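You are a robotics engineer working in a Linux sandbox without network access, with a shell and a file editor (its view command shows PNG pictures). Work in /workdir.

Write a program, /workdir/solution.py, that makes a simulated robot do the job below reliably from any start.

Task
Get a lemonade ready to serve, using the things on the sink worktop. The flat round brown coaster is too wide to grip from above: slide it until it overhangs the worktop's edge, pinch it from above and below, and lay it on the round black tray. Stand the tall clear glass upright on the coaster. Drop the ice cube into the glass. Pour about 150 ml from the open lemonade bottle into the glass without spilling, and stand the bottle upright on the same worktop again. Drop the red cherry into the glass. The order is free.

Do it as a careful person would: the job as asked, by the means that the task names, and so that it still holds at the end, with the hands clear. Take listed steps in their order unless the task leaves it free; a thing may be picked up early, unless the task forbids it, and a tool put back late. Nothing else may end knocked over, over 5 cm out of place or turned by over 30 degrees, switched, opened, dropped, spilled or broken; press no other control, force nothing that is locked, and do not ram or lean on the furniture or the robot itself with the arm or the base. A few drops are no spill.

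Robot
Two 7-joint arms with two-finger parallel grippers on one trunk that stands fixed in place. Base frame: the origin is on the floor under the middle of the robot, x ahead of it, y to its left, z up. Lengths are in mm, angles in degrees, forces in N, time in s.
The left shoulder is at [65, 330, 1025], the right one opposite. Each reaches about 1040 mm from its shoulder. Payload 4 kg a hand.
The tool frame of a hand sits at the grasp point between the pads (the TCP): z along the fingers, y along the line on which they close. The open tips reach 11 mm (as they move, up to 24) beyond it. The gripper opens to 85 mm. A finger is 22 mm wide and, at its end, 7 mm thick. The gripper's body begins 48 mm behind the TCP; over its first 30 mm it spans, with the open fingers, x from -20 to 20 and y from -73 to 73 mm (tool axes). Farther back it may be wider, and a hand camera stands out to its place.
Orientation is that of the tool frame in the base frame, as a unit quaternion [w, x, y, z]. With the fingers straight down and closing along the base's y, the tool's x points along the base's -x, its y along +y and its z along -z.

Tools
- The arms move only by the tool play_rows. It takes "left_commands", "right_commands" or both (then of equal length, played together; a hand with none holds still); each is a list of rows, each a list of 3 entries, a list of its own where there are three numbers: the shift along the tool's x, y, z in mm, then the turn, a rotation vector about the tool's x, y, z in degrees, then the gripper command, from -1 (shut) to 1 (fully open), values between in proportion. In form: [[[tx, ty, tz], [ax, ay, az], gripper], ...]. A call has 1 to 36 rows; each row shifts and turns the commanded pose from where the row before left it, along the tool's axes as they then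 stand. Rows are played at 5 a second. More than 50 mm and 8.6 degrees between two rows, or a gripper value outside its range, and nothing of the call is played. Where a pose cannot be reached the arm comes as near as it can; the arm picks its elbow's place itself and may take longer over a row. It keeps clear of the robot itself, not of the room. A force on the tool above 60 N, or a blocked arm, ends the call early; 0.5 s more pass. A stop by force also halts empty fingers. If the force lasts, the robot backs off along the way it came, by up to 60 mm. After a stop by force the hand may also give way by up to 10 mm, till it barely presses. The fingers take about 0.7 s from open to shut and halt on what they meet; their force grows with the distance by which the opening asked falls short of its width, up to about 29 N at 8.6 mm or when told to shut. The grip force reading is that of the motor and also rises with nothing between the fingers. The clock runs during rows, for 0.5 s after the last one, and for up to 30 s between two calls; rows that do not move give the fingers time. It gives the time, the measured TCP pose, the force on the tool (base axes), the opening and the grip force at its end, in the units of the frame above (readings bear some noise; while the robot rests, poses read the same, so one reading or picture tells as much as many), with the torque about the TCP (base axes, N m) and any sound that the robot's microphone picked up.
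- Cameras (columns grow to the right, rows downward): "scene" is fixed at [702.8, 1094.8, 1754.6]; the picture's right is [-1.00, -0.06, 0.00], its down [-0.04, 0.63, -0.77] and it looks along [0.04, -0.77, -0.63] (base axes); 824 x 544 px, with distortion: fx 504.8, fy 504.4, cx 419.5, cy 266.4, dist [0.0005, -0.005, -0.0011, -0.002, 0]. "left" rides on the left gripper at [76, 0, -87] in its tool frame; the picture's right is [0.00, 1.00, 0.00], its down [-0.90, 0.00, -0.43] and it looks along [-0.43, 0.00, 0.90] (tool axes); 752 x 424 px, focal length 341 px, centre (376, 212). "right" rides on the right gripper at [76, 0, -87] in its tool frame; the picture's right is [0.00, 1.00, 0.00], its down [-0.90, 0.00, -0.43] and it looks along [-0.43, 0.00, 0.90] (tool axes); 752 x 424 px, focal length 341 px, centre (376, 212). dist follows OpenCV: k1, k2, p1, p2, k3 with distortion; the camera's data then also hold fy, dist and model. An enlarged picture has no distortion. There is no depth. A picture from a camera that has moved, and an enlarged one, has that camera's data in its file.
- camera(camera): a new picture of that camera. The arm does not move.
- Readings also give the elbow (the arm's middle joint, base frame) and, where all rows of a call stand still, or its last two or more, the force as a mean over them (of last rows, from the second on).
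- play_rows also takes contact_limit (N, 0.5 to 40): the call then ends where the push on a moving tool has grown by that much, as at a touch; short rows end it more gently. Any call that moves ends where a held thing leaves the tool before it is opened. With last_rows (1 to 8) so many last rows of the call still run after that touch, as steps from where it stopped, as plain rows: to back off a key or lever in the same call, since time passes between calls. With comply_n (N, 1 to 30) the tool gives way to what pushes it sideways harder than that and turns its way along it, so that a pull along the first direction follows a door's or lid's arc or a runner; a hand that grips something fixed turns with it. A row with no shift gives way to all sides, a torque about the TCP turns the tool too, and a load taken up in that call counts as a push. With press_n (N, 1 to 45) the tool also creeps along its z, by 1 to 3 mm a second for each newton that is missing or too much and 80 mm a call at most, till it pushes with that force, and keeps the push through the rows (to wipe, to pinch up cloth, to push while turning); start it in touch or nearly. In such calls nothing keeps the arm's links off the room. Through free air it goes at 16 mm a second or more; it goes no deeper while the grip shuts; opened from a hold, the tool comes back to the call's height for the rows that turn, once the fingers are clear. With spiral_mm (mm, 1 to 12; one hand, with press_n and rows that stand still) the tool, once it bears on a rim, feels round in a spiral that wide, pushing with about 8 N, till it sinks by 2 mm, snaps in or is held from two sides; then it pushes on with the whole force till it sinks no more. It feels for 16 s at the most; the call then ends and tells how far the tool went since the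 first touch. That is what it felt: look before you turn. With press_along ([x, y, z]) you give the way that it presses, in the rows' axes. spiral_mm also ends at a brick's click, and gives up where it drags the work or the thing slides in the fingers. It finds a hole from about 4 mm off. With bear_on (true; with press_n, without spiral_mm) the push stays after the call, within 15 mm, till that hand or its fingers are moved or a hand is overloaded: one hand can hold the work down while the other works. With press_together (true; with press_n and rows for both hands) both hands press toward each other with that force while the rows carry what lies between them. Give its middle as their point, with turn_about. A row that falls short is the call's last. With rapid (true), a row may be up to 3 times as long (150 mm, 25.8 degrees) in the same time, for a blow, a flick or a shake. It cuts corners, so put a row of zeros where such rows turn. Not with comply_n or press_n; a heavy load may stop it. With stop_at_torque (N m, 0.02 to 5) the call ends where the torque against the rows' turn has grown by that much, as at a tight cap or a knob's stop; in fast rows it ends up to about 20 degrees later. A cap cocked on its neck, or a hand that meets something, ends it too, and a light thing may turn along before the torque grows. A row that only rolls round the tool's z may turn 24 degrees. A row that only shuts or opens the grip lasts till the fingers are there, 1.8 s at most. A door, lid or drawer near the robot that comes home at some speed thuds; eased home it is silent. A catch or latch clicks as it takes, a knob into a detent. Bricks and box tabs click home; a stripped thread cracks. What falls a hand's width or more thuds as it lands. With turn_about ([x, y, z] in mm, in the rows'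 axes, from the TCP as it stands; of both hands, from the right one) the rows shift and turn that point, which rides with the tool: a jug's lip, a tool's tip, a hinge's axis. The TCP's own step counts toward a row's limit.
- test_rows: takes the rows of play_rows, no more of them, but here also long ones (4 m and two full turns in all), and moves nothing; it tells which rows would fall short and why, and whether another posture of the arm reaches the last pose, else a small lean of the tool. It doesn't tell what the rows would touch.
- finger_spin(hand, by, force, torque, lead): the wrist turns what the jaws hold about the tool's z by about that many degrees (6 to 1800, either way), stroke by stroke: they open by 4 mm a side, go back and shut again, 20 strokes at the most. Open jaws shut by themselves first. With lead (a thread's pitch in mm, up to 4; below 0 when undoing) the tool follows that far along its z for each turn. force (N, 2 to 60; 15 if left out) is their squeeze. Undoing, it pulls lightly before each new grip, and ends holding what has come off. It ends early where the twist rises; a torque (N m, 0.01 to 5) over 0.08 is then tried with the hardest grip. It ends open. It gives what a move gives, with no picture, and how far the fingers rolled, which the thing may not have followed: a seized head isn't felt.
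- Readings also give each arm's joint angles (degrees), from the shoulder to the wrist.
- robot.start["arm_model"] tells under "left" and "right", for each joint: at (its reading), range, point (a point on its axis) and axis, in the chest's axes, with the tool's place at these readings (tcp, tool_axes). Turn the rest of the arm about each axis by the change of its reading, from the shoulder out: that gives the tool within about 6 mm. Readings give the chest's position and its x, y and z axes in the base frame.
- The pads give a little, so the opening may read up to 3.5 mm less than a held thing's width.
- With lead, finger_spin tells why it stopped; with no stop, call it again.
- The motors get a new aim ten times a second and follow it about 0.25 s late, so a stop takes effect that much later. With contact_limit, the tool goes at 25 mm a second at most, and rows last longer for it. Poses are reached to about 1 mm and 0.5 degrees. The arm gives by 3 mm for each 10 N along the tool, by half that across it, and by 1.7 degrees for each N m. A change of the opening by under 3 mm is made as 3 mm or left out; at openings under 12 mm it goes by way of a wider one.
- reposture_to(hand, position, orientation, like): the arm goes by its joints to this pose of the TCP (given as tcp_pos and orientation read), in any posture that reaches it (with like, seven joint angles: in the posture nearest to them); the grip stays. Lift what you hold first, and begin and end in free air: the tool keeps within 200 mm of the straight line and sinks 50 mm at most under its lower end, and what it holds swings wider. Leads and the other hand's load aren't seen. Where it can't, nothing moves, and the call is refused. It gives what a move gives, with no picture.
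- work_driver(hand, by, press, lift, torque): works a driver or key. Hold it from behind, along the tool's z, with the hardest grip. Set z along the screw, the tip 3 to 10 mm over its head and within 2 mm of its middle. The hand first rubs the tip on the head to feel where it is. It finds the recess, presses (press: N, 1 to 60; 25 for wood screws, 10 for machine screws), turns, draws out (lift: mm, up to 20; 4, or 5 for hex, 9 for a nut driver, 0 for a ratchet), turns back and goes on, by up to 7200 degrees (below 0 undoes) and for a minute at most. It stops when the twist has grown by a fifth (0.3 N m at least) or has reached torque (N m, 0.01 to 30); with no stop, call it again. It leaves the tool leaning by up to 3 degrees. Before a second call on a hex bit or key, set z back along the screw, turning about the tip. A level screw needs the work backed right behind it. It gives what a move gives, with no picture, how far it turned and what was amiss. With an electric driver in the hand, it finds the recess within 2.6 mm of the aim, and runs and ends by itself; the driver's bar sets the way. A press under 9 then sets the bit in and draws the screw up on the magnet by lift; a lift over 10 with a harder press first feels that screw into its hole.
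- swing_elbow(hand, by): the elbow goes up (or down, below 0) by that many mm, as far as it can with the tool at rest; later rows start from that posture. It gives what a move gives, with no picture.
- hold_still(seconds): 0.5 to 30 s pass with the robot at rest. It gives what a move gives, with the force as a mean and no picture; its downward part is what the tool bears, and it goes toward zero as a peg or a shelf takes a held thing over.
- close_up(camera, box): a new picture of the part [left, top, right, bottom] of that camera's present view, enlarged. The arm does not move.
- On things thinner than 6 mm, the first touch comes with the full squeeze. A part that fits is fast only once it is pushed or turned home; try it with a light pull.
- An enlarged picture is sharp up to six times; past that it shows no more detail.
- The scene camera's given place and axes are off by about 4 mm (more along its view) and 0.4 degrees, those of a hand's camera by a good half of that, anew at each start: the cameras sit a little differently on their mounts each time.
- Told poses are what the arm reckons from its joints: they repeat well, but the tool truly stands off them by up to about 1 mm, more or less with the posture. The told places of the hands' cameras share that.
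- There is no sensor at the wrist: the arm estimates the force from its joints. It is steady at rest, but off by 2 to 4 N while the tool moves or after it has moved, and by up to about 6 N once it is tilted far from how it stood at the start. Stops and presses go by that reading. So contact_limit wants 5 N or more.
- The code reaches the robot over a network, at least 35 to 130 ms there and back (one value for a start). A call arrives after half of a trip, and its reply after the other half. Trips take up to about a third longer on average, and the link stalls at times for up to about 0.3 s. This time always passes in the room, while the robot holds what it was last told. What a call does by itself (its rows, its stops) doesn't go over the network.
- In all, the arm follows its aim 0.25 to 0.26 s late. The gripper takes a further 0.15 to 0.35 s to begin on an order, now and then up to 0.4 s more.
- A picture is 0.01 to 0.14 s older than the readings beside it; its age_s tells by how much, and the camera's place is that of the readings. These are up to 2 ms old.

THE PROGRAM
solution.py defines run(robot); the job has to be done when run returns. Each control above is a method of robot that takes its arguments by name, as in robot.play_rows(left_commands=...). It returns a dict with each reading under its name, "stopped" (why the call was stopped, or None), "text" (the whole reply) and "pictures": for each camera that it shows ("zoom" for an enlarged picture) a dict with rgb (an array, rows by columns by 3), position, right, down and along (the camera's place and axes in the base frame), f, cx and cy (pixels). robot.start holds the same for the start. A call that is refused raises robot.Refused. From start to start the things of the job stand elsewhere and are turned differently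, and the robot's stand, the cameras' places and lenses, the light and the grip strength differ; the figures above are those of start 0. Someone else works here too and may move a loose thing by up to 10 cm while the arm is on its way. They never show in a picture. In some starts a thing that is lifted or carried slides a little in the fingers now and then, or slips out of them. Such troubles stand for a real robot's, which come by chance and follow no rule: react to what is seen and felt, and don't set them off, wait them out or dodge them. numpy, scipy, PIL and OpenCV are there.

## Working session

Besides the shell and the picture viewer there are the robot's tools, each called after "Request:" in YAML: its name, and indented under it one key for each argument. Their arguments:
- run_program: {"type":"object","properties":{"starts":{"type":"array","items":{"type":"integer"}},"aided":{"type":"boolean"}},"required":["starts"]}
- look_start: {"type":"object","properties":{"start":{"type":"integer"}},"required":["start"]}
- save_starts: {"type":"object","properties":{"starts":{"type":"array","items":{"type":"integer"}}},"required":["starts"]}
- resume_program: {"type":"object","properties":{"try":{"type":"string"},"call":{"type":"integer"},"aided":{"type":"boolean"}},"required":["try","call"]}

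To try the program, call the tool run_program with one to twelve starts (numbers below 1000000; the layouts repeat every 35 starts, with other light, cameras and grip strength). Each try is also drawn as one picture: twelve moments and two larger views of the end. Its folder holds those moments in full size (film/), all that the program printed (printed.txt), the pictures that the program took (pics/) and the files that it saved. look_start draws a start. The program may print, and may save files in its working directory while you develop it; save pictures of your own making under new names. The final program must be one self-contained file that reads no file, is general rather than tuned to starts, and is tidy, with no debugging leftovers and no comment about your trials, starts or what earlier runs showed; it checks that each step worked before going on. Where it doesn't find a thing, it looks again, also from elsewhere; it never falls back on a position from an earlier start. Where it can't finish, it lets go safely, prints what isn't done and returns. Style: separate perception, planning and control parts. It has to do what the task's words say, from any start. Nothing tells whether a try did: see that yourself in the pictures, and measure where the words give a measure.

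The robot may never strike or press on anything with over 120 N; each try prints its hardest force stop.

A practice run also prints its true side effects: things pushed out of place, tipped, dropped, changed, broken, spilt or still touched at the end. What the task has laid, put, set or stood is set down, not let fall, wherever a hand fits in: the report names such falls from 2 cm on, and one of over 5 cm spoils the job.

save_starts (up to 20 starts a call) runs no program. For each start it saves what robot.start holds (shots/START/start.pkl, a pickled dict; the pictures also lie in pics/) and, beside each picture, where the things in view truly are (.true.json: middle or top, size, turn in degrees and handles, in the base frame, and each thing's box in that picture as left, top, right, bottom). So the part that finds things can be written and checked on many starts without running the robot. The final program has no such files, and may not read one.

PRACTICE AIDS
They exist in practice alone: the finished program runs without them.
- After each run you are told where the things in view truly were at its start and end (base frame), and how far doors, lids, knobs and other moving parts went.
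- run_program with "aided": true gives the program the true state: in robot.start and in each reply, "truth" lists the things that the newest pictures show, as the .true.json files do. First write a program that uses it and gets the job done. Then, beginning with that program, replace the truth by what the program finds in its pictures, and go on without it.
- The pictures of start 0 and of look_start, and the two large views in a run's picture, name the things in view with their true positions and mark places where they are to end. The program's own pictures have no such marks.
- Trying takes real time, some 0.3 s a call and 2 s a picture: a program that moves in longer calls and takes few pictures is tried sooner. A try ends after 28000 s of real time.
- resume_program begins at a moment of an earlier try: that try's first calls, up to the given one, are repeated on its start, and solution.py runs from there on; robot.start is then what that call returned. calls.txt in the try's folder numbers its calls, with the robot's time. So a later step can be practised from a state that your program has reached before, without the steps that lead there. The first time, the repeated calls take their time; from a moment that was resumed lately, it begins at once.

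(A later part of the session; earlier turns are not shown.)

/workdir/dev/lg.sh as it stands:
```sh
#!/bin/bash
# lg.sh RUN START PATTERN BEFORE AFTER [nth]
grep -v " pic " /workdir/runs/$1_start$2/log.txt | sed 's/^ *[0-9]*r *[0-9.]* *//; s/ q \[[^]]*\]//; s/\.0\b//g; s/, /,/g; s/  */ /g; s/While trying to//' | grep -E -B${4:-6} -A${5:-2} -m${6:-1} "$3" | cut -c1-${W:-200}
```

```bash
cd /workdir; cat src/53_pouring.py src/56_pour.py; cat dev/log.py
```

```text
class Pouring:
    """One hand tips the bottle while the other one's camera watches the bottle's neck and the level."""

    RESTING, STEEPEST = 60.0, Tilt.ANGLES[-1]    # degrees

    def __init__(self, hand, watcher, tilt, glass, amount, displaced):
        """amount, displaced: the ml of lemonade in the glass, and those that ice and cherry take up."""
        self.hand, self.watcher, self.tilt, self.glass = hand, watcher, tilt, glass
        self.amount, self.displaced = amount, displaced
        self.angle, self.gauge = 0.0, None

    def tip_to(self, angle, pace=STEADY):
        poses, self.angle = self.tilt.poses(self.angle, angle), angle
        self.hand.move(poses, pace)

    def follow_neck(self):
        """Notices it if the bottle has slid in the fingers."""
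        picture = self.watcher.picture(self.tilt.lip(self.angle) + corners(*[(-75, 75)] * 3))
        self.hand.hold = self.hand.hold.slid(find_slide(picture, self.hand.measured, self.hand.hold, 21))
        self.tilt = replace(self.tilt, hold=self.hand.hold)

    def look(self):
        return self.watcher.picture(self.glass + corners((-45, 45), (-45, 45), (0, GLASS_HEIGHT + 65)))

    def measure(self):
        """Reads the amount in the glass; tells whether a surface was seen."""
        filled = self.gauge.read(self.look())
        if filled is not None:
            self.amount = max(0.0, filled - self.displaced)
        return filled is not None

    def stream(self):
        """Tips the bottle step by step until enough is in the glass, or the level cannot be followed."""
        dosing, blind = Dosing(self.amount), 0
        while not dosing.is_enough() and blind < 3 and self.angle < self.STEEPEST:
            self.angle += 0.0 if blind else dosing.step()
            self.hand.nudge(self.tilt.pose(self.angle))
            if self.measure():
                dosing.note(self.amount)
                blind = 0
            elif self.gauge.has_risen or self.angle > 92:
                blind += 1

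    def serve(self):
        """Pours, lets the foam settle, and tops up what is then missing."""
        for angle in (0.0, 45.0):
            self.tip_to(angle)
            self.follow_neck()
        self.tip_to(self.RESTING, SLOW)
        self.gauge = Gauge(self.look(), self.glass, self.amount and self.amount + self.displaced)
        begin = self.RESTING
        for _ in range(4):
            self.tip_to(begin, SLOW)
            self.stream()
            begin = self.angle - 1.5
            self.tip_to(self.RESTING)
            self.hand.link.call("hold_still", seconds=8)
            if self.measure() and self.amount > SERVING - 7:
                return

    # ---- the lemonade ----

    def pour(self):
        hand = self.holder("bottle") or self.take_upright("bottle", self.plans_for(Planner.pour, "bottle", "glass"))
        planner, glass = self.planner(), self.world.places["glass"]
        plan = self.onward(hand, planner.moves.pour_starts, planner.moves.pours, such_that=planner.watch)
        carry = plan.legs[0]
        self.carry_upright(hand, carry.poses)
        watcher = self.hands[self.begin(planner.watch(plan), "watch the glass").side]
        shift = self.shift_of("glass", watcher, glass)
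        self.world = self.world.with_move("glass", glass + shift / 3)
        displaced = sum(volume for name, volume in DISPLACES.items() if self.lies(name, "glass", GLASS_RADIUS))
        pouring = Pouring(hand, watcher, replace(carry.tilt, glass=glass + shift / 3), glass + shift, self.poured,
                          displaced)
        try:
            pouring.serve()
        finally:
            self.poured = max(self.poured, pouring.amount)
            if hand.has("bottle"):
                pouring.tip_to(0.0)

    def stand_bottle(self):
        """The bottle goes back to where it stood, or else to a free place."""
        home = self.world.places["bottle"]
        places = [home, home, *self.planner().moves.free_places("bottle", home)[::2]]
        self.stand(self.holder("bottle"), places[self.setbacks % len(places)])

    # ---- the whole job ----

    def steps(self):
        """The steps in the order in which they are tried; one that cannot be done yet is taken up again later."""
        coaster = Step("lay the coaster on the tray", self.lay_coaster, ("coaster",),
                       lambda: self.lies("coaster", "tray", 95))
        glass = Step("stand the glass on the coaster", self.stand_glass, ("coaster", "glass"),
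                     lambda: self.lies("glass", "coaster", 14), after=coaster)
        drops = [Step(f"drop the {name} into the glass", partial(self.drop, name), ("glass", name),
                      partial(self.lies, name, "glass", GLASS_RADIUS)) for name in ("ice", "cherry")]
        pour = Step("pour the lemonade", self.pour, ("glass", "bottle"), lambda: self.poured > SERVING - 15,
                    after=glass)
        bottle = Step("stand the bottle on the worktop", self.stand_bottle, ("bottle",),
                      lambda: "bottle" in self.world.places and not self.holder("bottle"))
        return [coaster, glass, *drops, pour, bottle]

    def lies(self, name, base, within):
        return not self.holder(name) and self.world.rests_on(name, base, within)

    def recover(self, trouble):
        """Finds again what has slipped from a hand or gone out of sight; tells whether that worked."""
        lost = [trouble.name] if isinstance(trouble, Lost) else []
        for hand in self.hands.values():
            if hand.hold and not hand.has(hand.hold.name):
                name, below = hand.hold.name, hand.pose.place(hand.hold.foot)
                self.world = self.world.with_place(name, self.world.set_down(name, below))
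                hand.open_to(WIDTHS[name] + 25)
                lost.append(name)
        return all(self.relocate(name) for name in lost)

    def put_back(self):
        """Stands what a hand holds where it was taken, so that it can be taken anew."""
        for hand in self.hands.values():
            if hand.hold:
                self.stand(hand, self.place_of(hand.hold.name))

    def attempt(self, step):
        """Tries a step until it is done, with a new grip now and then; tells whether it is."""
        for setbacks in range(12):
            if step.is_done():
                break
            self.setbacks = setbacks
            try:
                for name in step.needs:
                    self.place_of(name)
                if setbacks % 4 == 3 and any(hand.hold for hand in self.hands.values()):
                    self.put_back()
                else:
                    step.do()
            except (Trouble, LookupError, ValueError) as trouble:
                print(f"While trying to {step.what}: {trouble}.")
                if isinstance(trouble, Blocked) or not self.recover(trouble):
                    break
        return step.is_done()

    def let_go(self):
        """Sets down whatever is still held: where it was taken, or else straight below the hand."""
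        with suppress(Trouble):
            self.put_back()
        for side, hand in self.hands.items():
            with suppress(Trouble):
                if hand.hold:
                    self.set_down(hand)
                self.stand_by(side)

    def work(self):
        """Does the job; gives the steps that are not done."""
        steps = self.steps()
        try:
            self.survey()
        except Lost as trouble:
            print(f"The worktop was not found: {trouble}.")
            return [step.what for step in steps]
        for step in steps * 3:
            if (step.after is None or step.after.is_done()) and not self.attempt(step):
                self.let_go()
        return [step.what for step in steps if not step.is_done()]


def run(robot):
    undone = Job(robot).work()
    print("Not done: " + "; ".join(undone) + "." if undone else "The lemonade is ready.")


# ---------------- dev tail: logging and dataset (perception is the real one) ----------------
import os, pickle, time, traceback
NAMES={'tray':'round tray','coaster':'coaster','glass':'tall glass','ice':'ice cube','bottle':'lemonade bottle','cherry':'cocktail cherry','cap':'lid','spray':'spray bottle','soap':'washing-up liquid','top':'right sink unit worktop'}
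TRUE={};LOG=[];T0=time.time();CUR={'tag':'survey'};JOB=[None];EXTRA=[]
import builtins,sys
FILE=[None];SHORT=[]
def print(*a,**k):
    if FILE[0] is None: FILE[0]=open('log.txt','w') if 'mock' not in os.getcwd() else sys.stdout
    builtins.print(*a,file=FILE[0] if 'mock' not in os.getcwd() else sys.stdout,flush=True)
    if str(a[0]).startswith('While'): SHORT.append(str(a[0])[16:110])
def slid():
    J=JOB[0];o=[]
    for h in J.hands.values() if J else ():
        if h.hold and h.hold.name in TRUE:
            n=h.hold.name;c=h.measured.place(h.hold.point(UP*SHAPES[n][-1][1]/2));o.append('%s%s t%s'%(n,np.round(TRUE[n]['centre']-c).astype(int).tolist(),TRUE[n]['tilt']))
    return ' '.join(o)
def note_truth(reply):
    for t in reply.get('truth',[]):
        for k,v in NAMES.items():
            if t['name']==v:
                if k!='top' and k in TRUE and np.linalg.norm(np.array(t['centre'])-TRUE[k]['centre'])>4 and not (JOB[0] and JOB[0].holder(k)):
                    print('      truth: %s %s -> %s tilt %s'%(k,TRUE[k]['centre'],t['centre'],t['tilt']))
                TRUE[k]=t
def true_foot(k):
    t=TRUE[k]; return vec(t['centre'],t['foot_top_z'][0] if k!='coaster' else t['centre'][2]-3)
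def err(k): return np.round(JOB[0].world.places[k]-true_foot(k)).astype(int).tolist() if k in TRUE else np.round(JOB[0].world.places[k]).tolist()
_call=Link.call
def call(self,tool,**kw):
    t=time.time()
    try: r=_call(self,tool,**kw)
    except Trouble as e:
        print('   REFUSED',tool,e); raise
    note_truth(r); dt=time.time()-t
    if tool in('play_rows','reposture_to','hold_still','swing_elbow'):
        side='left' if ('left_commands' in kw or kw.get('hand')=='left' or (tool=='hold_still' and JOB[0].hands['left'].hold)) else 'right';k=side+'_'
        rows=kw.get(k+'commands',[])
        extra=[l for l in r['text'].split('\n') if not l.startswith(('left_','right_','chest','clock','stops so far','head pan')) and 'joints allow' not in l]
        print(f"{time.time()-T0:5.0f}r {dt:4.1f} {r['clock']:6.1f} {side[0]} {tool[:4]}{len(rows):3d}",[round(x) for x in r[k+'tcp_pos']],'F',[round(x) for x in r[k+'wrist_force']],'w',r[k+'gripper_width'],round(r[k+'finger_force'],1),'q',[round(x) for x in r[k+'joint angles']],slid(),(r['stopped'] or '')[:110],str(extra or '')[:150])
    elif tool=='test_rows':
        if 'fall short' in r['text']: print('   test_rows:',r['text'][:200])
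    else:
        p=next(iter(r['pictures'].values()));J=JOB[0]
        LOG.append(dict(tag=CUR['tag'],tool=tool,camera=kw['camera'],position=np.array(p['position']),f=p['f'],cx=p['cx'],truth={k:dict(v) for k,v in TRUE.items()},shown=[t['name'] for t in r.get('truth',[])],clock=self.clock,
            hands={s:(h.measured.p,h.measured.R,h.width,h.hold.name if h.hold else None,h.posture) for s,h in J.hands.items()},eyes={s:h.eye for s,h in J.hands.items()},
            holds={s:(h.hold.foot,h.hold.upright) for s,h in J.hands.items() if h.hold},places=dict(J.world.places) if J.world else {},real=dt,**({'world':(tuple(vars(J.world.worktop).values()),J.world.clutter,J.world.ice_yaw)} if J.world else {}),**CUR.get('more',{})))
        print(f"{time.time()-T0:5.0f}r {dt:4.1f}        pic {len(LOG)-1} {tool} {kw['camera']} {CUR['tag']}")
    return r
Link.call=call
def wrap_(owner,name):
    def deco(f):
        old=getattr(owner,name) if owner else globals()[name]
        new=lambda *a,**k: f(old,*a,**k)
        setattr(owner,name,new) if owner else globals().__setitem__(name,new)
    return deco
@wrap_(None,'sightings')
def _(old,world,name,*a):
    F=old(world,name,*a);S=sorted(F,key=lambda s:-s.score);CUR['s_'+name]=' '.join('%.2f'%s.score for s in S[:1]+[s for s in S if apart(s.place,S[0].place)>15][:1]);return F
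@wrap_(Crew,'look_for')
def _(old,self,name,hand):
    st=[f.name for f in traceback.extract_stack() if f.name not in('_','<lambda>','shift_of')];CUR['tag']=st[-1]+':'+name;was=dict(self.world.places)
    try: return old(self,name,hand)
    finally: print('      look',len(LOG)-2,CUR['tag'],CUR.get('s_'+name),'err',err(name),*['MOVED %s %s err %s'%(k,np.round(v-was[k]),err(k)) for k,v in self.world.places.items() if apart(v,was[k])>15])
@wrap_(Crew,'inspect')
def _(old,self,name,place,slants):
    CUR['tag']='inspect:'+name;r=old(self,name,place,slants);print('      inspect',len(LOG)-2,name,np.round(place),r,CUR.get('s_'+name),err(name) if r else '');return r
@wrap_(Crew,'tour')
def _(old,self,views): CUR['tag']='survey'; return old(self,views)
@wrap_(Crew,'survey')
def _(old,self):
    old(self);w=self.world.worktop
    print('      survey',*['%s %s %s;'%(k,CUR.get('s_'+k,''),err(k)) for k in self.world.places],'top',np.round(w.origin),round(w.azimuth,1),w.right_end,w.left_end,'clutter',[np.round(w.coordinates(c[0])).tolist() for c in self.world.clutter],'eyes',[np.round(h.eye-EYE,1).tolist() for h in self.hands.values()])
@wrap_(None,'novelty')
def _(old,*a): v=old(*a);print('      novelty',len(LOG)-1,'%.1f'%v);return v
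@wrap_(None,'find_slide')
def _(old,p,pose,hold,sideways):
    v=old(p,pose,hold,sideways);LOG[-1]['tag']='slide' if sideways<10 else 'neck'
    if v.any() or sideways>10: print('      '+LOG[-1]['tag'],len(LOG)-1,hold.name,np.round(v))
    return v
@wrap_(Job,'recover')
def _(old,self,trouble):
    if not isinstance(trouble,Trouble): print(''.join(traceback.format_exception(trouble)));SHORT.append('BUG')
    return old(self,trouble)
@wrap_(Pouring,'look')
def _(old,self): CUR['tag']='level';CUR['more']=dict(angle=self.angle,glass=self.glass);return old(self)
@wrap_(Pouring,'serve')
def _(old,self): CUR['tag']='neck';CUR['pouring']=self;return old(self)
@wrap_(Pouring,'measure')
def _(old,self):
    r=old(self);print('      pour',len(LOG)-1,'t %.1f angle %.1f amount %.0f'%(self.hand.link.clock,self.angle,self.amount),r);return r
def run(robot):
    note_truth(robot.start)
    JOB[0]=job=Job(robot);end='crash'
    try: end=job.work();[f(job) for f in EXTRA]
    except Exception: SHORT.append(traceback.format_exc()[-400:]);print(traceback.format_exc())
    print('UNDONE',end);builtins.print('UNDONE',end,'ml %.0f'%job.poured,'clock %.0f'%job.link.clock,*SHORT[-6:],sep='; ')
    pickle.dump(LOG,open('log.pkl','wb'))
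```

```bash
cd /workdir; cat runs/032_start157/printed.txt | tail -30; grep -v " pic " runs/032_start157/log.txt | cut -c1-220 | head -120
```

```text
dropped r 195 lies r 186 z 932.0 tilt 23
False end r 186 tilt 23 tray moved 0
UNDONE; []; ml 0; clock 590; lay the coaster on the tray: the glass was in the way.; lay the coaster on the tray: dropped.
   13r  5.9    6.0 l play  4 [374, 336, 1270] F [1, 0, 0] w 85.2 0.1 q [-96, 26, -139, 82, 34, 97, 147]   
   26r 12.7   14.1 l repo  0 [289, 658, 1270] F [-1, 0, 0] w 85.2 0.1 q [-67, 1, -12, 68, 0, 92, 0]   
   41r 14.8   26.1 r repo  0 [393, -556, 1270] F [0, 1, -1] w 85.2 0.0 q [-93, 10, -14, 102, 107, -99, -66]   
   44r  3.1   27.9 r play  6 [392, -557, 1024] F [0, 0, 0] w 85.2 0.0 q [-91, 37, -14, 121, 112, -80, -24]   
      look 1 approach:glass 0.61 0.27 err [-2, 1, 0]
   50r  3.1   30.0 r play  3 [444, -530, 1013] F [-1, 1, -1] w 85.2 0.2 q [-84, 38, -17, 124, 104, -73, -21]   
      look 3 approach:glass 0.70 0.18 err [-1, 1, 0]
   55r  2.8   31.8 r play  2 [467, -520, 1009] F [-1, -1, -1] w 85.2 0.1 q [-81, 39, -18, 124, 100, -71, -20]   
      look 5 approach:glass 0.72 0.25 err [0, 1, 0]
   61r  1.5   33.3 r play  1 [487, -510, 1005] F [0, 1, -2] w 85.2 0.0 q [-78, 40, -20, 125, 96, -68, -18]   
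      look 7 approach:glass 0.73 0.31 err [-1, 1, 0]
   66r  1.5   34.7 r play  1 [505, -501, 1002] F [0, 2, 0] w 85.2 0.0 q [-76, 40, -21, 125, 93, -67, -17]   
      look 9 approach:glass 0.73 0.46 err [0, 1, 0]
   71r  2.5   36.4 r play  2 [526, -492, 998] F [-2, 0, 0] w 85.2 0.0 q [-73, 41, -22, 124, 89, -65, -16]   
   74r  3.9   38.1 r play  1 [526, -491, 998] F [-1, 0, -1] w 62.0 35.0 q [-73, 41, -22, 124, 89, -65, -16]   
   79r  3.2   39.3 r play  2 [526, -492, 1031] F [-1, 1, -4] w 61.2 31.8 q [-74, 36, -22, 123, 91, -65, -22] glass[-1, -1, 0] t0  
   83r  2.4   40.6 r play  2 [525, -492, 1064] F [-1, 1, -4] w 61.2 32.1 q [-74, 31, -23, 122, 92, -66, -29] glass[0, -1, 0] t0  
   86r  2.4   41.8 r play  2 [535, -451, 1063] F [-1, 0, -4] w 61.2 32.3 q [-71, 31, -25, 124, 90, -65, -27] glass[0, -1, 0] t0  
   89r  2.0   43.0 r play  2 [546, -411, 1064] F [0, 0, -3] w 61.2 31.3 q [-67, 30, -27, 125, 88, -63, -26] glass[0, -1, -1] t0  
   92r  1.9   44.1 r play  2 [557, -370, 1063] F [1, 1, -4] w 61.2 31.5 q [-63, 31, -29, 126, 85, -61, -24] glass[0, -1, 0] t1  
  108r 12.9   51.0 r play 36 [556, -371, 998] F [0, 3, -1] w 61.2 32.0 q [-61, 42, -27, 128, 82, -60, -10] glass[0, -1, 0] t0 stopped in row 29 (right hand): the force on the tool changed by as much as was asked; the com
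  113r  4.5   52.4 r play  1 [556, -371, 998] F [0, 2, 0] w 85.2 0.1 q [-61, 42, -27, 128, 82, -60, -10]   
  118r  4.9   54.4 r play  7 [451, -446, 1031] F [-1, 2, 1] w 85.2 0.1 q [-80, 34, -21, 128, 105, -72, -21]   
      look 17 stand:glass 0.63 0.32 err [-2, 1, 0]
While trying to lay the coaster on the tray: the glass was in the way.
  129r  8.2   58.1 r play  6 [452, -443, 1271] F [-2, 1, 0] w 55.2 0.0 q [-83, 5, -21, 107, 104, -92, -67]   
  152r 22.7   71.8 r repo  0 [518, -489, 1270] F [-1, 0, 1] w 55.2 0.0 q [-28, 18, -9, 44, -2, 103, 19]   
  157r  5.0   73.4 r play  5 [593, -514, 1064] F [0, 0, 0] w 55.2 0.0 q [-28, 25, -9, 73, -2, 68, 20]   
      look 19 approach:coaster 0.74 0.18 err [-1, 0, 0]
  165r  4.1   75.3 r play  4 [653, -514, 994] F [0, -1, 0] w 55.2 0.1 q [-24, 35, -8, 69, 0, 62, 18]   
      look 21 approach:coaster 0.74 0.19 err [-1, 0, 0]
  171r  3.3   77.2 r play  4 [723, -515, 959] F [0, 0, 1] w 55.2 0.0 q [-20, 46, -6, 55, 1, 65, 16]   
      look 23 approach:coaster 0.60 0.22 err [0, -1, 0]
  176r  1.9   78.6 r play  2 [723, -516, 943] F [0, 0, 0] w 55.2 0.1 q [-21, 47, -6, 56, 1, 62, 16]   
  179r  3.4   80.7 r play  9 [723, -516, 932] F [-2, 0, 3] w 55.2 0.7 q [-21, 47, -6, 58, 1, 61, 16]  stopped in row 8 (right hand): the force on the tool changed by as much as was asked; the commanded pose now l ["stopp
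  181r  1.6   81.5 r play  1 [723, -516, 933] F [-1, 0, 0] w 55.2 0.0 q [-21, 47, -6, 58, 1, 61, 16]   
      truth: coaster [656.0, -515.0, 913.0] -> [493.0, -516.0, 913.0] tilt 0
  192r 10.5   85.5 r play 16 [541, -516, 932] F [0, 1, 2] w 55.2 0.0 q [-32, 26, -10, 98, -3, 43, 25]   
  196r  4.5   87.8 r play  9 [498, -517, 1043] F [0, -1, 0] w 55.2 0.0 q [-35, 14, -10, 93, -5, 60, 28]   
      look 25 draw_coaster_to_edge:coaster 0.72 0.17 err [-1, 0, 0]
  209r  6.7   92.6 r play 13 [404, -549, 1032] F [0, 1, 0] w 50.4 0.0 q [-88, 42, -10, 129, -78, 85, 80]   
      look 27 approach:coaster 0.60 0.21 err [-1, 1, 0]
  219r  6.3   95.7 r play  9 [432, -537, 912] F [-1, 2, -2] w 50.4 0.0 q [-83, 63, -10, 126, -82, 80, 98]   
  223r  3.3   97.6 r play  7 [447, -532, 912] F [-1, 1, -1] w 50.4 0.0 q [-82, 63, -11, 127, -85, 79, 98]   
  228r  5.1   99.2 r play  1 [447, -532, 913] F [0, 0, 2] w 6.0 33.3 q [-82, 63, -11, 127, -85, 80, 98]   
  239r  9.4  102.1 r play 10 [507, -532, 1112] F [0, 1, -1] w 6.0 33.0 q [-78, 31, -20, 124, -94, 77, 64] coaster[0, -1, 0] t0  
      truth: glass [556.0, -372.0, 985.0] -> [-163808.0, -9764.0, -59972.0] tilt 68
  246r  7.5  105.5 r play 14 [563, -214, 1028] F [1, 0, 0] w 6.0 33.0 q [-34, 12, -45, 125, -113, 5, 38] coaster[1, 1, 0] t39  ['heard: crash']
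  251r  4.8  106.6 r play  1 [562, -214, 1005] F [-1, 0, 0] w 6.0 33.5 q [-18, 12, -26, 127, -128, 11, 53] coaster[1, 1, 0] t40  
      truth: coaster [597.0, -199.0, 974.0] -> [597.0, -186.0, 933.0] tilt 22
  254r  2.4  107.9 r play  1 [562, -214, 1005] F [-1, 0, 0] w 60.5 0.2 q [-18, 12, -26, 127, -128, 11, 53]   
  256r  2.3  109.2 r play  2 [534, -226, 1031] F [0, 1, 1] w 60.5 0.1 q [-43, 7, -49, 128, -98, 10, 23]   
While trying to lay the coaster on the tray: dropped.
  260r  2.6  110.6 r play  1 [534, -226, 1031] F [0, 1, 0] w 31.2 0.0 q [-43, 7, -49, 128, -98, 10, 23]   
  267r  6.3  115.8 r play 13 [288, -658, 1268] F [1, 0, 1] w 85.2 0.0 q [-65, 0, -9, 68, 0, 91, 0]   
  282r 15.1  127.8 l repo  0 [430, -212, 1270] F [0, 0, -1] w 85.2 0.1 q [82, 34, 4, 48, -122, -84, 102]   
  286r  3.4  129.6 l play  6 [428, -212, 1009] F [0, 0, 0] w 85.2 0.0 q [85, 44, 8, 81, -114, -63, 64]   
  292r  3.0  132.4 l play  6 [430, -212, 1269] F [-1, 2, -1] w 85.2 0.0 q [82, 35, 5, 47, -123, -84, 103]   
  307r 15.3  144.3 l repo  0 [289, 658, 1270] F [0, -1, 2] w 85.2 0.2 q [-36, 0, 19, 69, 0, 91, 0]   
  311r  3.1  146.3 r play  1 [288, -658, 1270] F [0, 0, 0] w 85.2 0.1 q [-64, 1, -9, 68, 0, 92, 0]   
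  319r  8.8  153.1 r repo  0 [470, -115, 1270] F [0, 0, -2] w 85.2 0.0 q [72, 21, 16, 70, 56, 101, -96]   
  322r  3.0  154.9 r play  6 [470, -114, 1008] F [-2, -1, -1] w 85.2 0.1 q [71, 35, 14, 100, 54, 76, -132]   
  330r  4.4  158.5 r play  6 [470, -115, 1269] F [-2, 0, -1] w 85.2 0.1 q [72, 20, 15, 71, 56, 100, -96]   
  345r 15.0  168.2 r repo  0 [456, -322, 1270] F [-1, 1, 0] w 85.2 0.1 q [-46, -5, -9, 92, -52, 86, 83]   
  350r  5.6  170.8 r play  6 [457, -322, 1004] F [0, 0, 1] w 85.2 0.0 q [-48, 11, -13, 130, -68, 54, 130]   
  361r  6.3  174.8 r play 13 [290, -658, 1272] F [-1, 0, 0] w 85.2 0.1 q [-68, 1, -14, 67, 0, 92, 0]   
  383r 20.0  190.6 l repo  0 [463, -249, 1130] F [-2, 2, 0] w 85.2 0.0 q [79, 64, 10, 13, -125, -101, 98]   
  386r  3.6  192.2 l play  4 [463, -250, 980] F [-1, 1, 1] w 85.2 0.0 q [80, 66, 9, 38, -126, -88, 76]   
      inspect 36 coaster [ 567. -212.  916.] False 0.34 0.28 
  391r  2.4  194.6 l play  5 [463, -249, 1089] F [0, 1, -2] w 85.2 0.0 q [79, 63, 7, 23, -124, -97, 91]   
  395r  3.4  196.3 l play  8 [417, -266, 1115] F [0, 0, 1] w 85.2 0.0 q [82, 70, 10, 2, -125, -108, 101]   ['left hand out of reach, approached as far as the arm can: row 3 (row 3: joint 4 at its end (1 is at the shoulde
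  420r 19.8  213.8 l repo  0 [289, 658, 1270] F [1, -1, 2] w 85.2 0.1 q [-41, 0, 14, 68, 0, 92, 0]   
  427r  6.0  217.3 r play 11 [336, -662, 1003] F [-1, 1, 1] w 85.2 0.0 q [-92, 32, -6, 108, -57, 77, 139]   
  434r  3.6  220.9 r play  6 [334, -664, 1269] F [-2, 1, -1] w 85.2 0.0 q [-92, 16, -5, 77, -59, 103, 100]   
  447r 13.9  232.3 r repo  0 [440, -481, 1270] F [-1, 0, -2] w 85.2 0.0 q [23, 5, 4, 90, 61, 96, -99]   
  451r  3.3  234.3 r play  6 [440, -482, 1002] F [0, 0, -2] w 85.2 0.1 q [27, 25, 10, 121, 65, 68, -142]   
  457r  3.2  237.3 r play  6 [440, -481, 1270] F [0, 0, -2] w 85.2 0.1 q [28, 5, 9, 90, 60, 95, -98]   
  468r 11.4  247.3 r repo  0 [327, -616, 1270] F [-1, 0, 0] w 85.2 0.0 q [-91, -4, 1, 99, 118, -89, -85]   
  471r  2.9  249.1 r play  6 [327, -617, 1003] F [-1, -1, -1] w 85.2 0.0 q [-95, 19, -5, 132, 106, -65, -31]   
      inspect 42 coaster [ 464. -616.  910.] False 0.24 0.23 
  476r  1.4  251.3 r play  3 [335, -658, 1003] F [-1, 0, 0] w 85.2 0.1 q [-92, 31, -6, 108, 123, -77, -41]   
  483r  3.4  254.7 r play  6 [336, -658, 1270] F [-1, 0, -1] w 85.2 0.0 q [-91, 15, -5, 78, 121, -103, -79]   
  496r 13.3  266.0 r repo  0 [289, -658, 1270] F [-1, 0, 0] w 85.2 0.1 q [-51, 0, 4, 69, 0, 91, 1]   
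  507r 10.4  273.1 l repo  0 [348, -431, 1270] F [1, 2, 2] w 85.2 0.1 q [80, 37, 5, 43, 31, 46, -38]   
  510r  3.3  275.9 l play  7 [376, -505, 1003] F [0, 3, 1] w 85.2 0.1 q [86, 57, 22, 56, 38, 18, -64]   
  516r  3.6  278.9 l play  7 [349, -429, 1271] F [-1, 0, 2] w 85.2 0.0 q [80, 37, 6, 43, 30, 46, -38]   
  525r  9.2  287.0 l repo  0 [291, 658, 1270] F [0, 0, 1] w 85.2 0.1 q [-41, 0, 14, 68, 0, 92, 0]   
  527r  1.7  287.7 l play  1 [289, 658, 1270] F [0, 0, 1] w 85.2 0.1 q [-42, 0, 14, 68, 0, 92, 0]   
  532r  4.6  291.0 r play  8 [308, -610, 997] F [-2, 0, 0] w 85.2 0.1 q [31, -30, 103, 132, -41, 34, 111]   
      inspect 48 coaster [ 464. -610.  910.] False 0.25 0.24 
  537r  1.7  293.1 r play  3 [335, -651, 1002] F [-1, 0, -1] w 85.2 0.1 q [50, -48, 115, 111, -25, 52, 111]   
  539r  2.1  295.1 r swin  0 [335, -651, 1003] F [-2, 1, -1] w 85.2 0.0 q [69, -33, 151, 111, -48, 68, 134]   ['right hand out of reach, approached as far as the arm can: row 1']
  547r  3.5  299.0 r play 11 [289, -658, 1270] F [-1, -1, 0] w 85.2 0.1 q [29, 13, 111, 70, -21, 96, 20]   
  561r 12.6  307.5 r repo  0 [441, -469, 1270] F [-1, 0, -2] w 85.2 0.1 q [35, 6, 16, 89, 60, 96, -98]   
  564r  2.9  309.3 r play  6 [440, -470, 1002] F [-1, 0, -2] w 85.2 0.2 q [29, 25, 11, 121, 63, 69, -143]   
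  571r  3.5  312.6 r play  6 [439, -470, 1270] F [-1, 0, -2] w 85.2 0.0 q [30, 6, 10, 89, 60, 96, -100]   
  585r 14.0  323.3 r repo  0 [308, -604, 1270] F [0, 1, 0] w 85.2 0.1 q [-88, -6, 1, 92, 128, -91, -93]   
  588r  3.5  325.4 r play  7 [306, -603, 997] F [0, 1, -1] w 85.2 0.1 q [-93, 12, -4, 131, 116, -60, -45]   
      inspect 54 coaster [ 464. -604.  910.] False 0.25 0.24 
  595r  2.6  327.3 r play  3 [334, -644, 1002] F [-1, 1, 0] w 85.2 0.0 q [-92, 30, -7, 110, 123, -77, -40]   
  604r  5.4  330.5 r play  6 [335, -644, 1269] F [-1, 0, -1] w 85.2 0.0 q [-92, 13, -6, 80, 122, -103, -80]   
  621r 17.6  342.7 r repo  0 [289, -658, 1270] F [-1, 0, 0] w 85.2 0.1 q [-65, 0, -10, 68, 0, 91, 0]   
  633r 11.1  349.9 l repo  0 [348, -418, 1270] F [0, 1, 1] w 85.2 0.1 q [81, 35, 6, 47, 30, 44, -38]   
  635r  2.7  352.0 l play  7 [377, -493, 1004] F [-1, 0, 1] w 85.2 0.1 q [88, 55, 25, 60, 37, 15, -65]   
  644r  4.8  356.3 l play  7 [346, -418, 1270] F [0, 2, 0] w 85.2 0.1 q [82, 34, 8, 48, 30, 44, -39]   
  652r  8.0  363.1 l repo  0 [289, 658, 1270] F [0, -2, 1] w 85.2 0.1 q [-33, 0, 23, 69, 0, 92, 0]   
  658r  4.9  366.4 r play  8 [307, -598, 997] F [-2, -1, -1] w 85.2 0.0 q [-74, 11, 18, 133, -66, 64, 138]   
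      inspect 60 coaster [ 464. -598.  910.] False 0.26 0.24 
  665r  3.6  369.8 r play  7 [308, -598, 1270] F [-1, 0, -1] w 85.2 0.1 q [-68, -7, 18, 93, -50, 89, 85]   
  676r 11.8  380.4 r repo  0 [316, -394, 1270] F [-2, 1, -1] w 85.2 0.0 q [55, -38, -3, 115, 57, 90, -76]   
  678r  1.6  381.2 r play  1 [315, -393, 1230] F [-2, 1, 0] w 85.2 0.1 q [55, -39, -4, 123, 57, 87, -82]   
  685r  3.3  383.4 r play  1 [315, -393, 1270] F [-1, 0, -1] w 85.2 0.0 q [54, -38, -4, 115, 57, 90, -76]   
  697r 12.3  392.0 r repo  0 [586, -666, 1270] F [-1, 0, 0] w 85.2 0.3 q [-60, 32, -6, 51, -56, 86, 79]   
  698r  1.0  392.8 r play  1 [586, -666, 1230] F [-1, 1, 0] w 85.2 0.0 q [-61, 31, -6, 59, -57, 82, 86]   
  704r  2.6  394.7 r play  1 [586, -667, 1269] F [0, 1, -1] w 85.2 0.0 q [-61, 32, -6, 51, -56, 86, 79]   
  717r 13.1  406.5 r repo  0 [377, -62, 1270] F [-1, 0, -2] w 85.2 0.0 q [87, 10, 10, 83, -122, -99, 81]   
  719r  2.2  407.5 r play  2 [315, -113, 1230] F [-2, 0, -2] w 85.2 0.1 q [92, 2, 4, 99, -125, -103, 69]   
  724r  2.2  409.9 r play  2 [377, -62, 1270] F [-1, -1, -2] w 85.2 0.1 q [85, 10, 8, 82, -123, -99, 82]   
  735r 10.3  418.5 r repo  0 [586, -386, 1270] F [0, 1, -1] w 85.2 0.1 q [-29, 2, 2, 92, -57, 59, 75]   
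  736r  1.2  419.3 r play  1 [585, -386, 1229] F [-1, 1, -1] w 85.2 0.0 q [-30, 3, 2, 99, -62, 56, 84]   
```

```bash
cd /workdir; for s in 156 159 160 163 164 167 168; do head -1 runs/032_start$s/printed.txt; done; W=230 dev/lg.sh 032 156 "dropped" 0 45
```

```text
dropped r 212 lies r 227 z 926.0 tilt 15
dropped r 160 lies r 186 z 932.0 tilt 23
dropped r 195 lies r 195 z 929.0 tilt 20
dropped r 180 lies r 168 z 937.0 tilt 0
dropped r 195 lies r 212 z 926.0 tilt 16
dropped r 195 lies r 226 z 928.0 tilt 18
dropped r 145 lies r 139 z 930.0 tilt 15
 lay the coaster on the tray: dropped.
60.6 l play 1 [572,-115,1032] F [-1,0,-1] w 30.8 0.2 
64.4 l play 14 [467,-130,1017] F [-2,-2,-3] w 85 0.1 
67 l play 6 [468,-130,1271] F [-1,0,-3] w 85 0 
74.3 l repo 0 [290,658,1270] F [1,-1,-1] w 85 0.2 
79.2 r play 16 [510,-36,1018] F [0,-4,-3] w 85 0.1 
82.6 r play 6 [577,8,1271] F [0,-3,-4] w 85 0 
92.7 r repo 0 [494,-241,1270] F [-1,2,-2] w 85 0.1 
95.3 r play 6 [495,-242,1012] F [0,2,-2] w 85 0 
100 r play 13 [290,-659,1269] F [0,-2,-1] w 85 0.2 
106 l repo 0 [425,-116,1270] F [-1,0,-2] w 85 0.1 
107.8 l play 6 [475,-178,1017] F [-2,0,-2] w 85 0.1 
 inspect 18 coaster [ 605. -131. 924.] False 0.35 0.24 
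110.3 l play 7 [442,-189,1126] F [-1,0,-2] w 85 0.2 
112.1 l play 5 [443,-190,1234] F [-3,0,-3] w 85 0 
115 l play 10 [405,237,1240] F [-1,-2,-2] w 85 0.1 
117 l play 4 [457,250,1249] F [-2,0,-2] w 85 0 
118.6 l play 1 [457,250,1271] F [-3,-1,-3] w 85 0.1 
127.5 l repo 0 [456,550,1270] F [0,1,-3] w 85 0 
128.2 l play 1 [456,550,1248] F [-1,1,-2] w 85 0 
130.2 l play 3 [420,552,1241] F [-1,0,-2] w 85 0.2 
131.8 l play 1 [421,551,1270] F [-1,0,-3] w 85 0.1 
142.2 l repo 0 [290,658,1270] F [-1,-2,0] w 85 0.1 
149.4 r repo 0 [422,-148,1270] F [0,-3,-3] w 85 0 
150.3 r play 1 [421,-148,1241] F [-1,-3,-2] w 85 0 
152 r play 3 [456,-150,1249] F [1,-3,-4] w 85 0.1 
153.5 r play 1 [456,-150,1270] F [1,-4,-4] w 85 0 
162.3 r repo 0 [456,-450,1270] F [0,2,-2] w 85 0 
163.2 r play 1 [456,-450,1248] F [1,2,-4] w 85 0 
165.4 r play 3 [421,-452,1241] F [1,1,-1] w 85 0 
169.3 r play 1 [421,-452,1270] F [1,2,-2] w 85 0.1 
180.5 r repo 0 [290,-658,1270] F [-1,-2,-1] w 85 0.1 
188.6 l repo 0 [410,-119,1270] F [-2,0,-2] w 85 0.2 
190.3 l play 6 [460,-183,1015] F [-1,0,-2] w 85 0.1 
192.9 l play 6 [410,-121,1270] F [-2,-3,-4] w 85 0.1 
200.2 l repo 0 [290,658,1270] F [-1,-2,-1] w 85 0 
206.8 r repo 0 [476,-57,1270] F [-1,-4,-2] w 85 0 
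208.5 r play 6 [476,-58,1014] F [0,-4,-4] w 85 0 
211.5 r play 6 [475,-59,1271] F [0,-4,-4] w 85 0.1 
217.9 r repo 0 [290,-658,1270] F [0,-2,-2] w 85 0.1 
224.1 l repo 0 [450,-136,1270] F [-1,1,-3] w 85 0.1 
225.8 l play 6 [452,-137,1013] F [-2,-1,-4] w 85 0 
 inspect 40 coaster [ 588. -136. 921.] False 0.33 0.24 
229.8 l play 12 [890,134,1001] F [-1,0,-2] w 85 0.1 
233.9 l play 7 [906,260,1000] F [0,1,-1] w 85 0.1 
237.3 l play 5 [882,182,1000] F [0,-1,-2] w 85 0.2 
```

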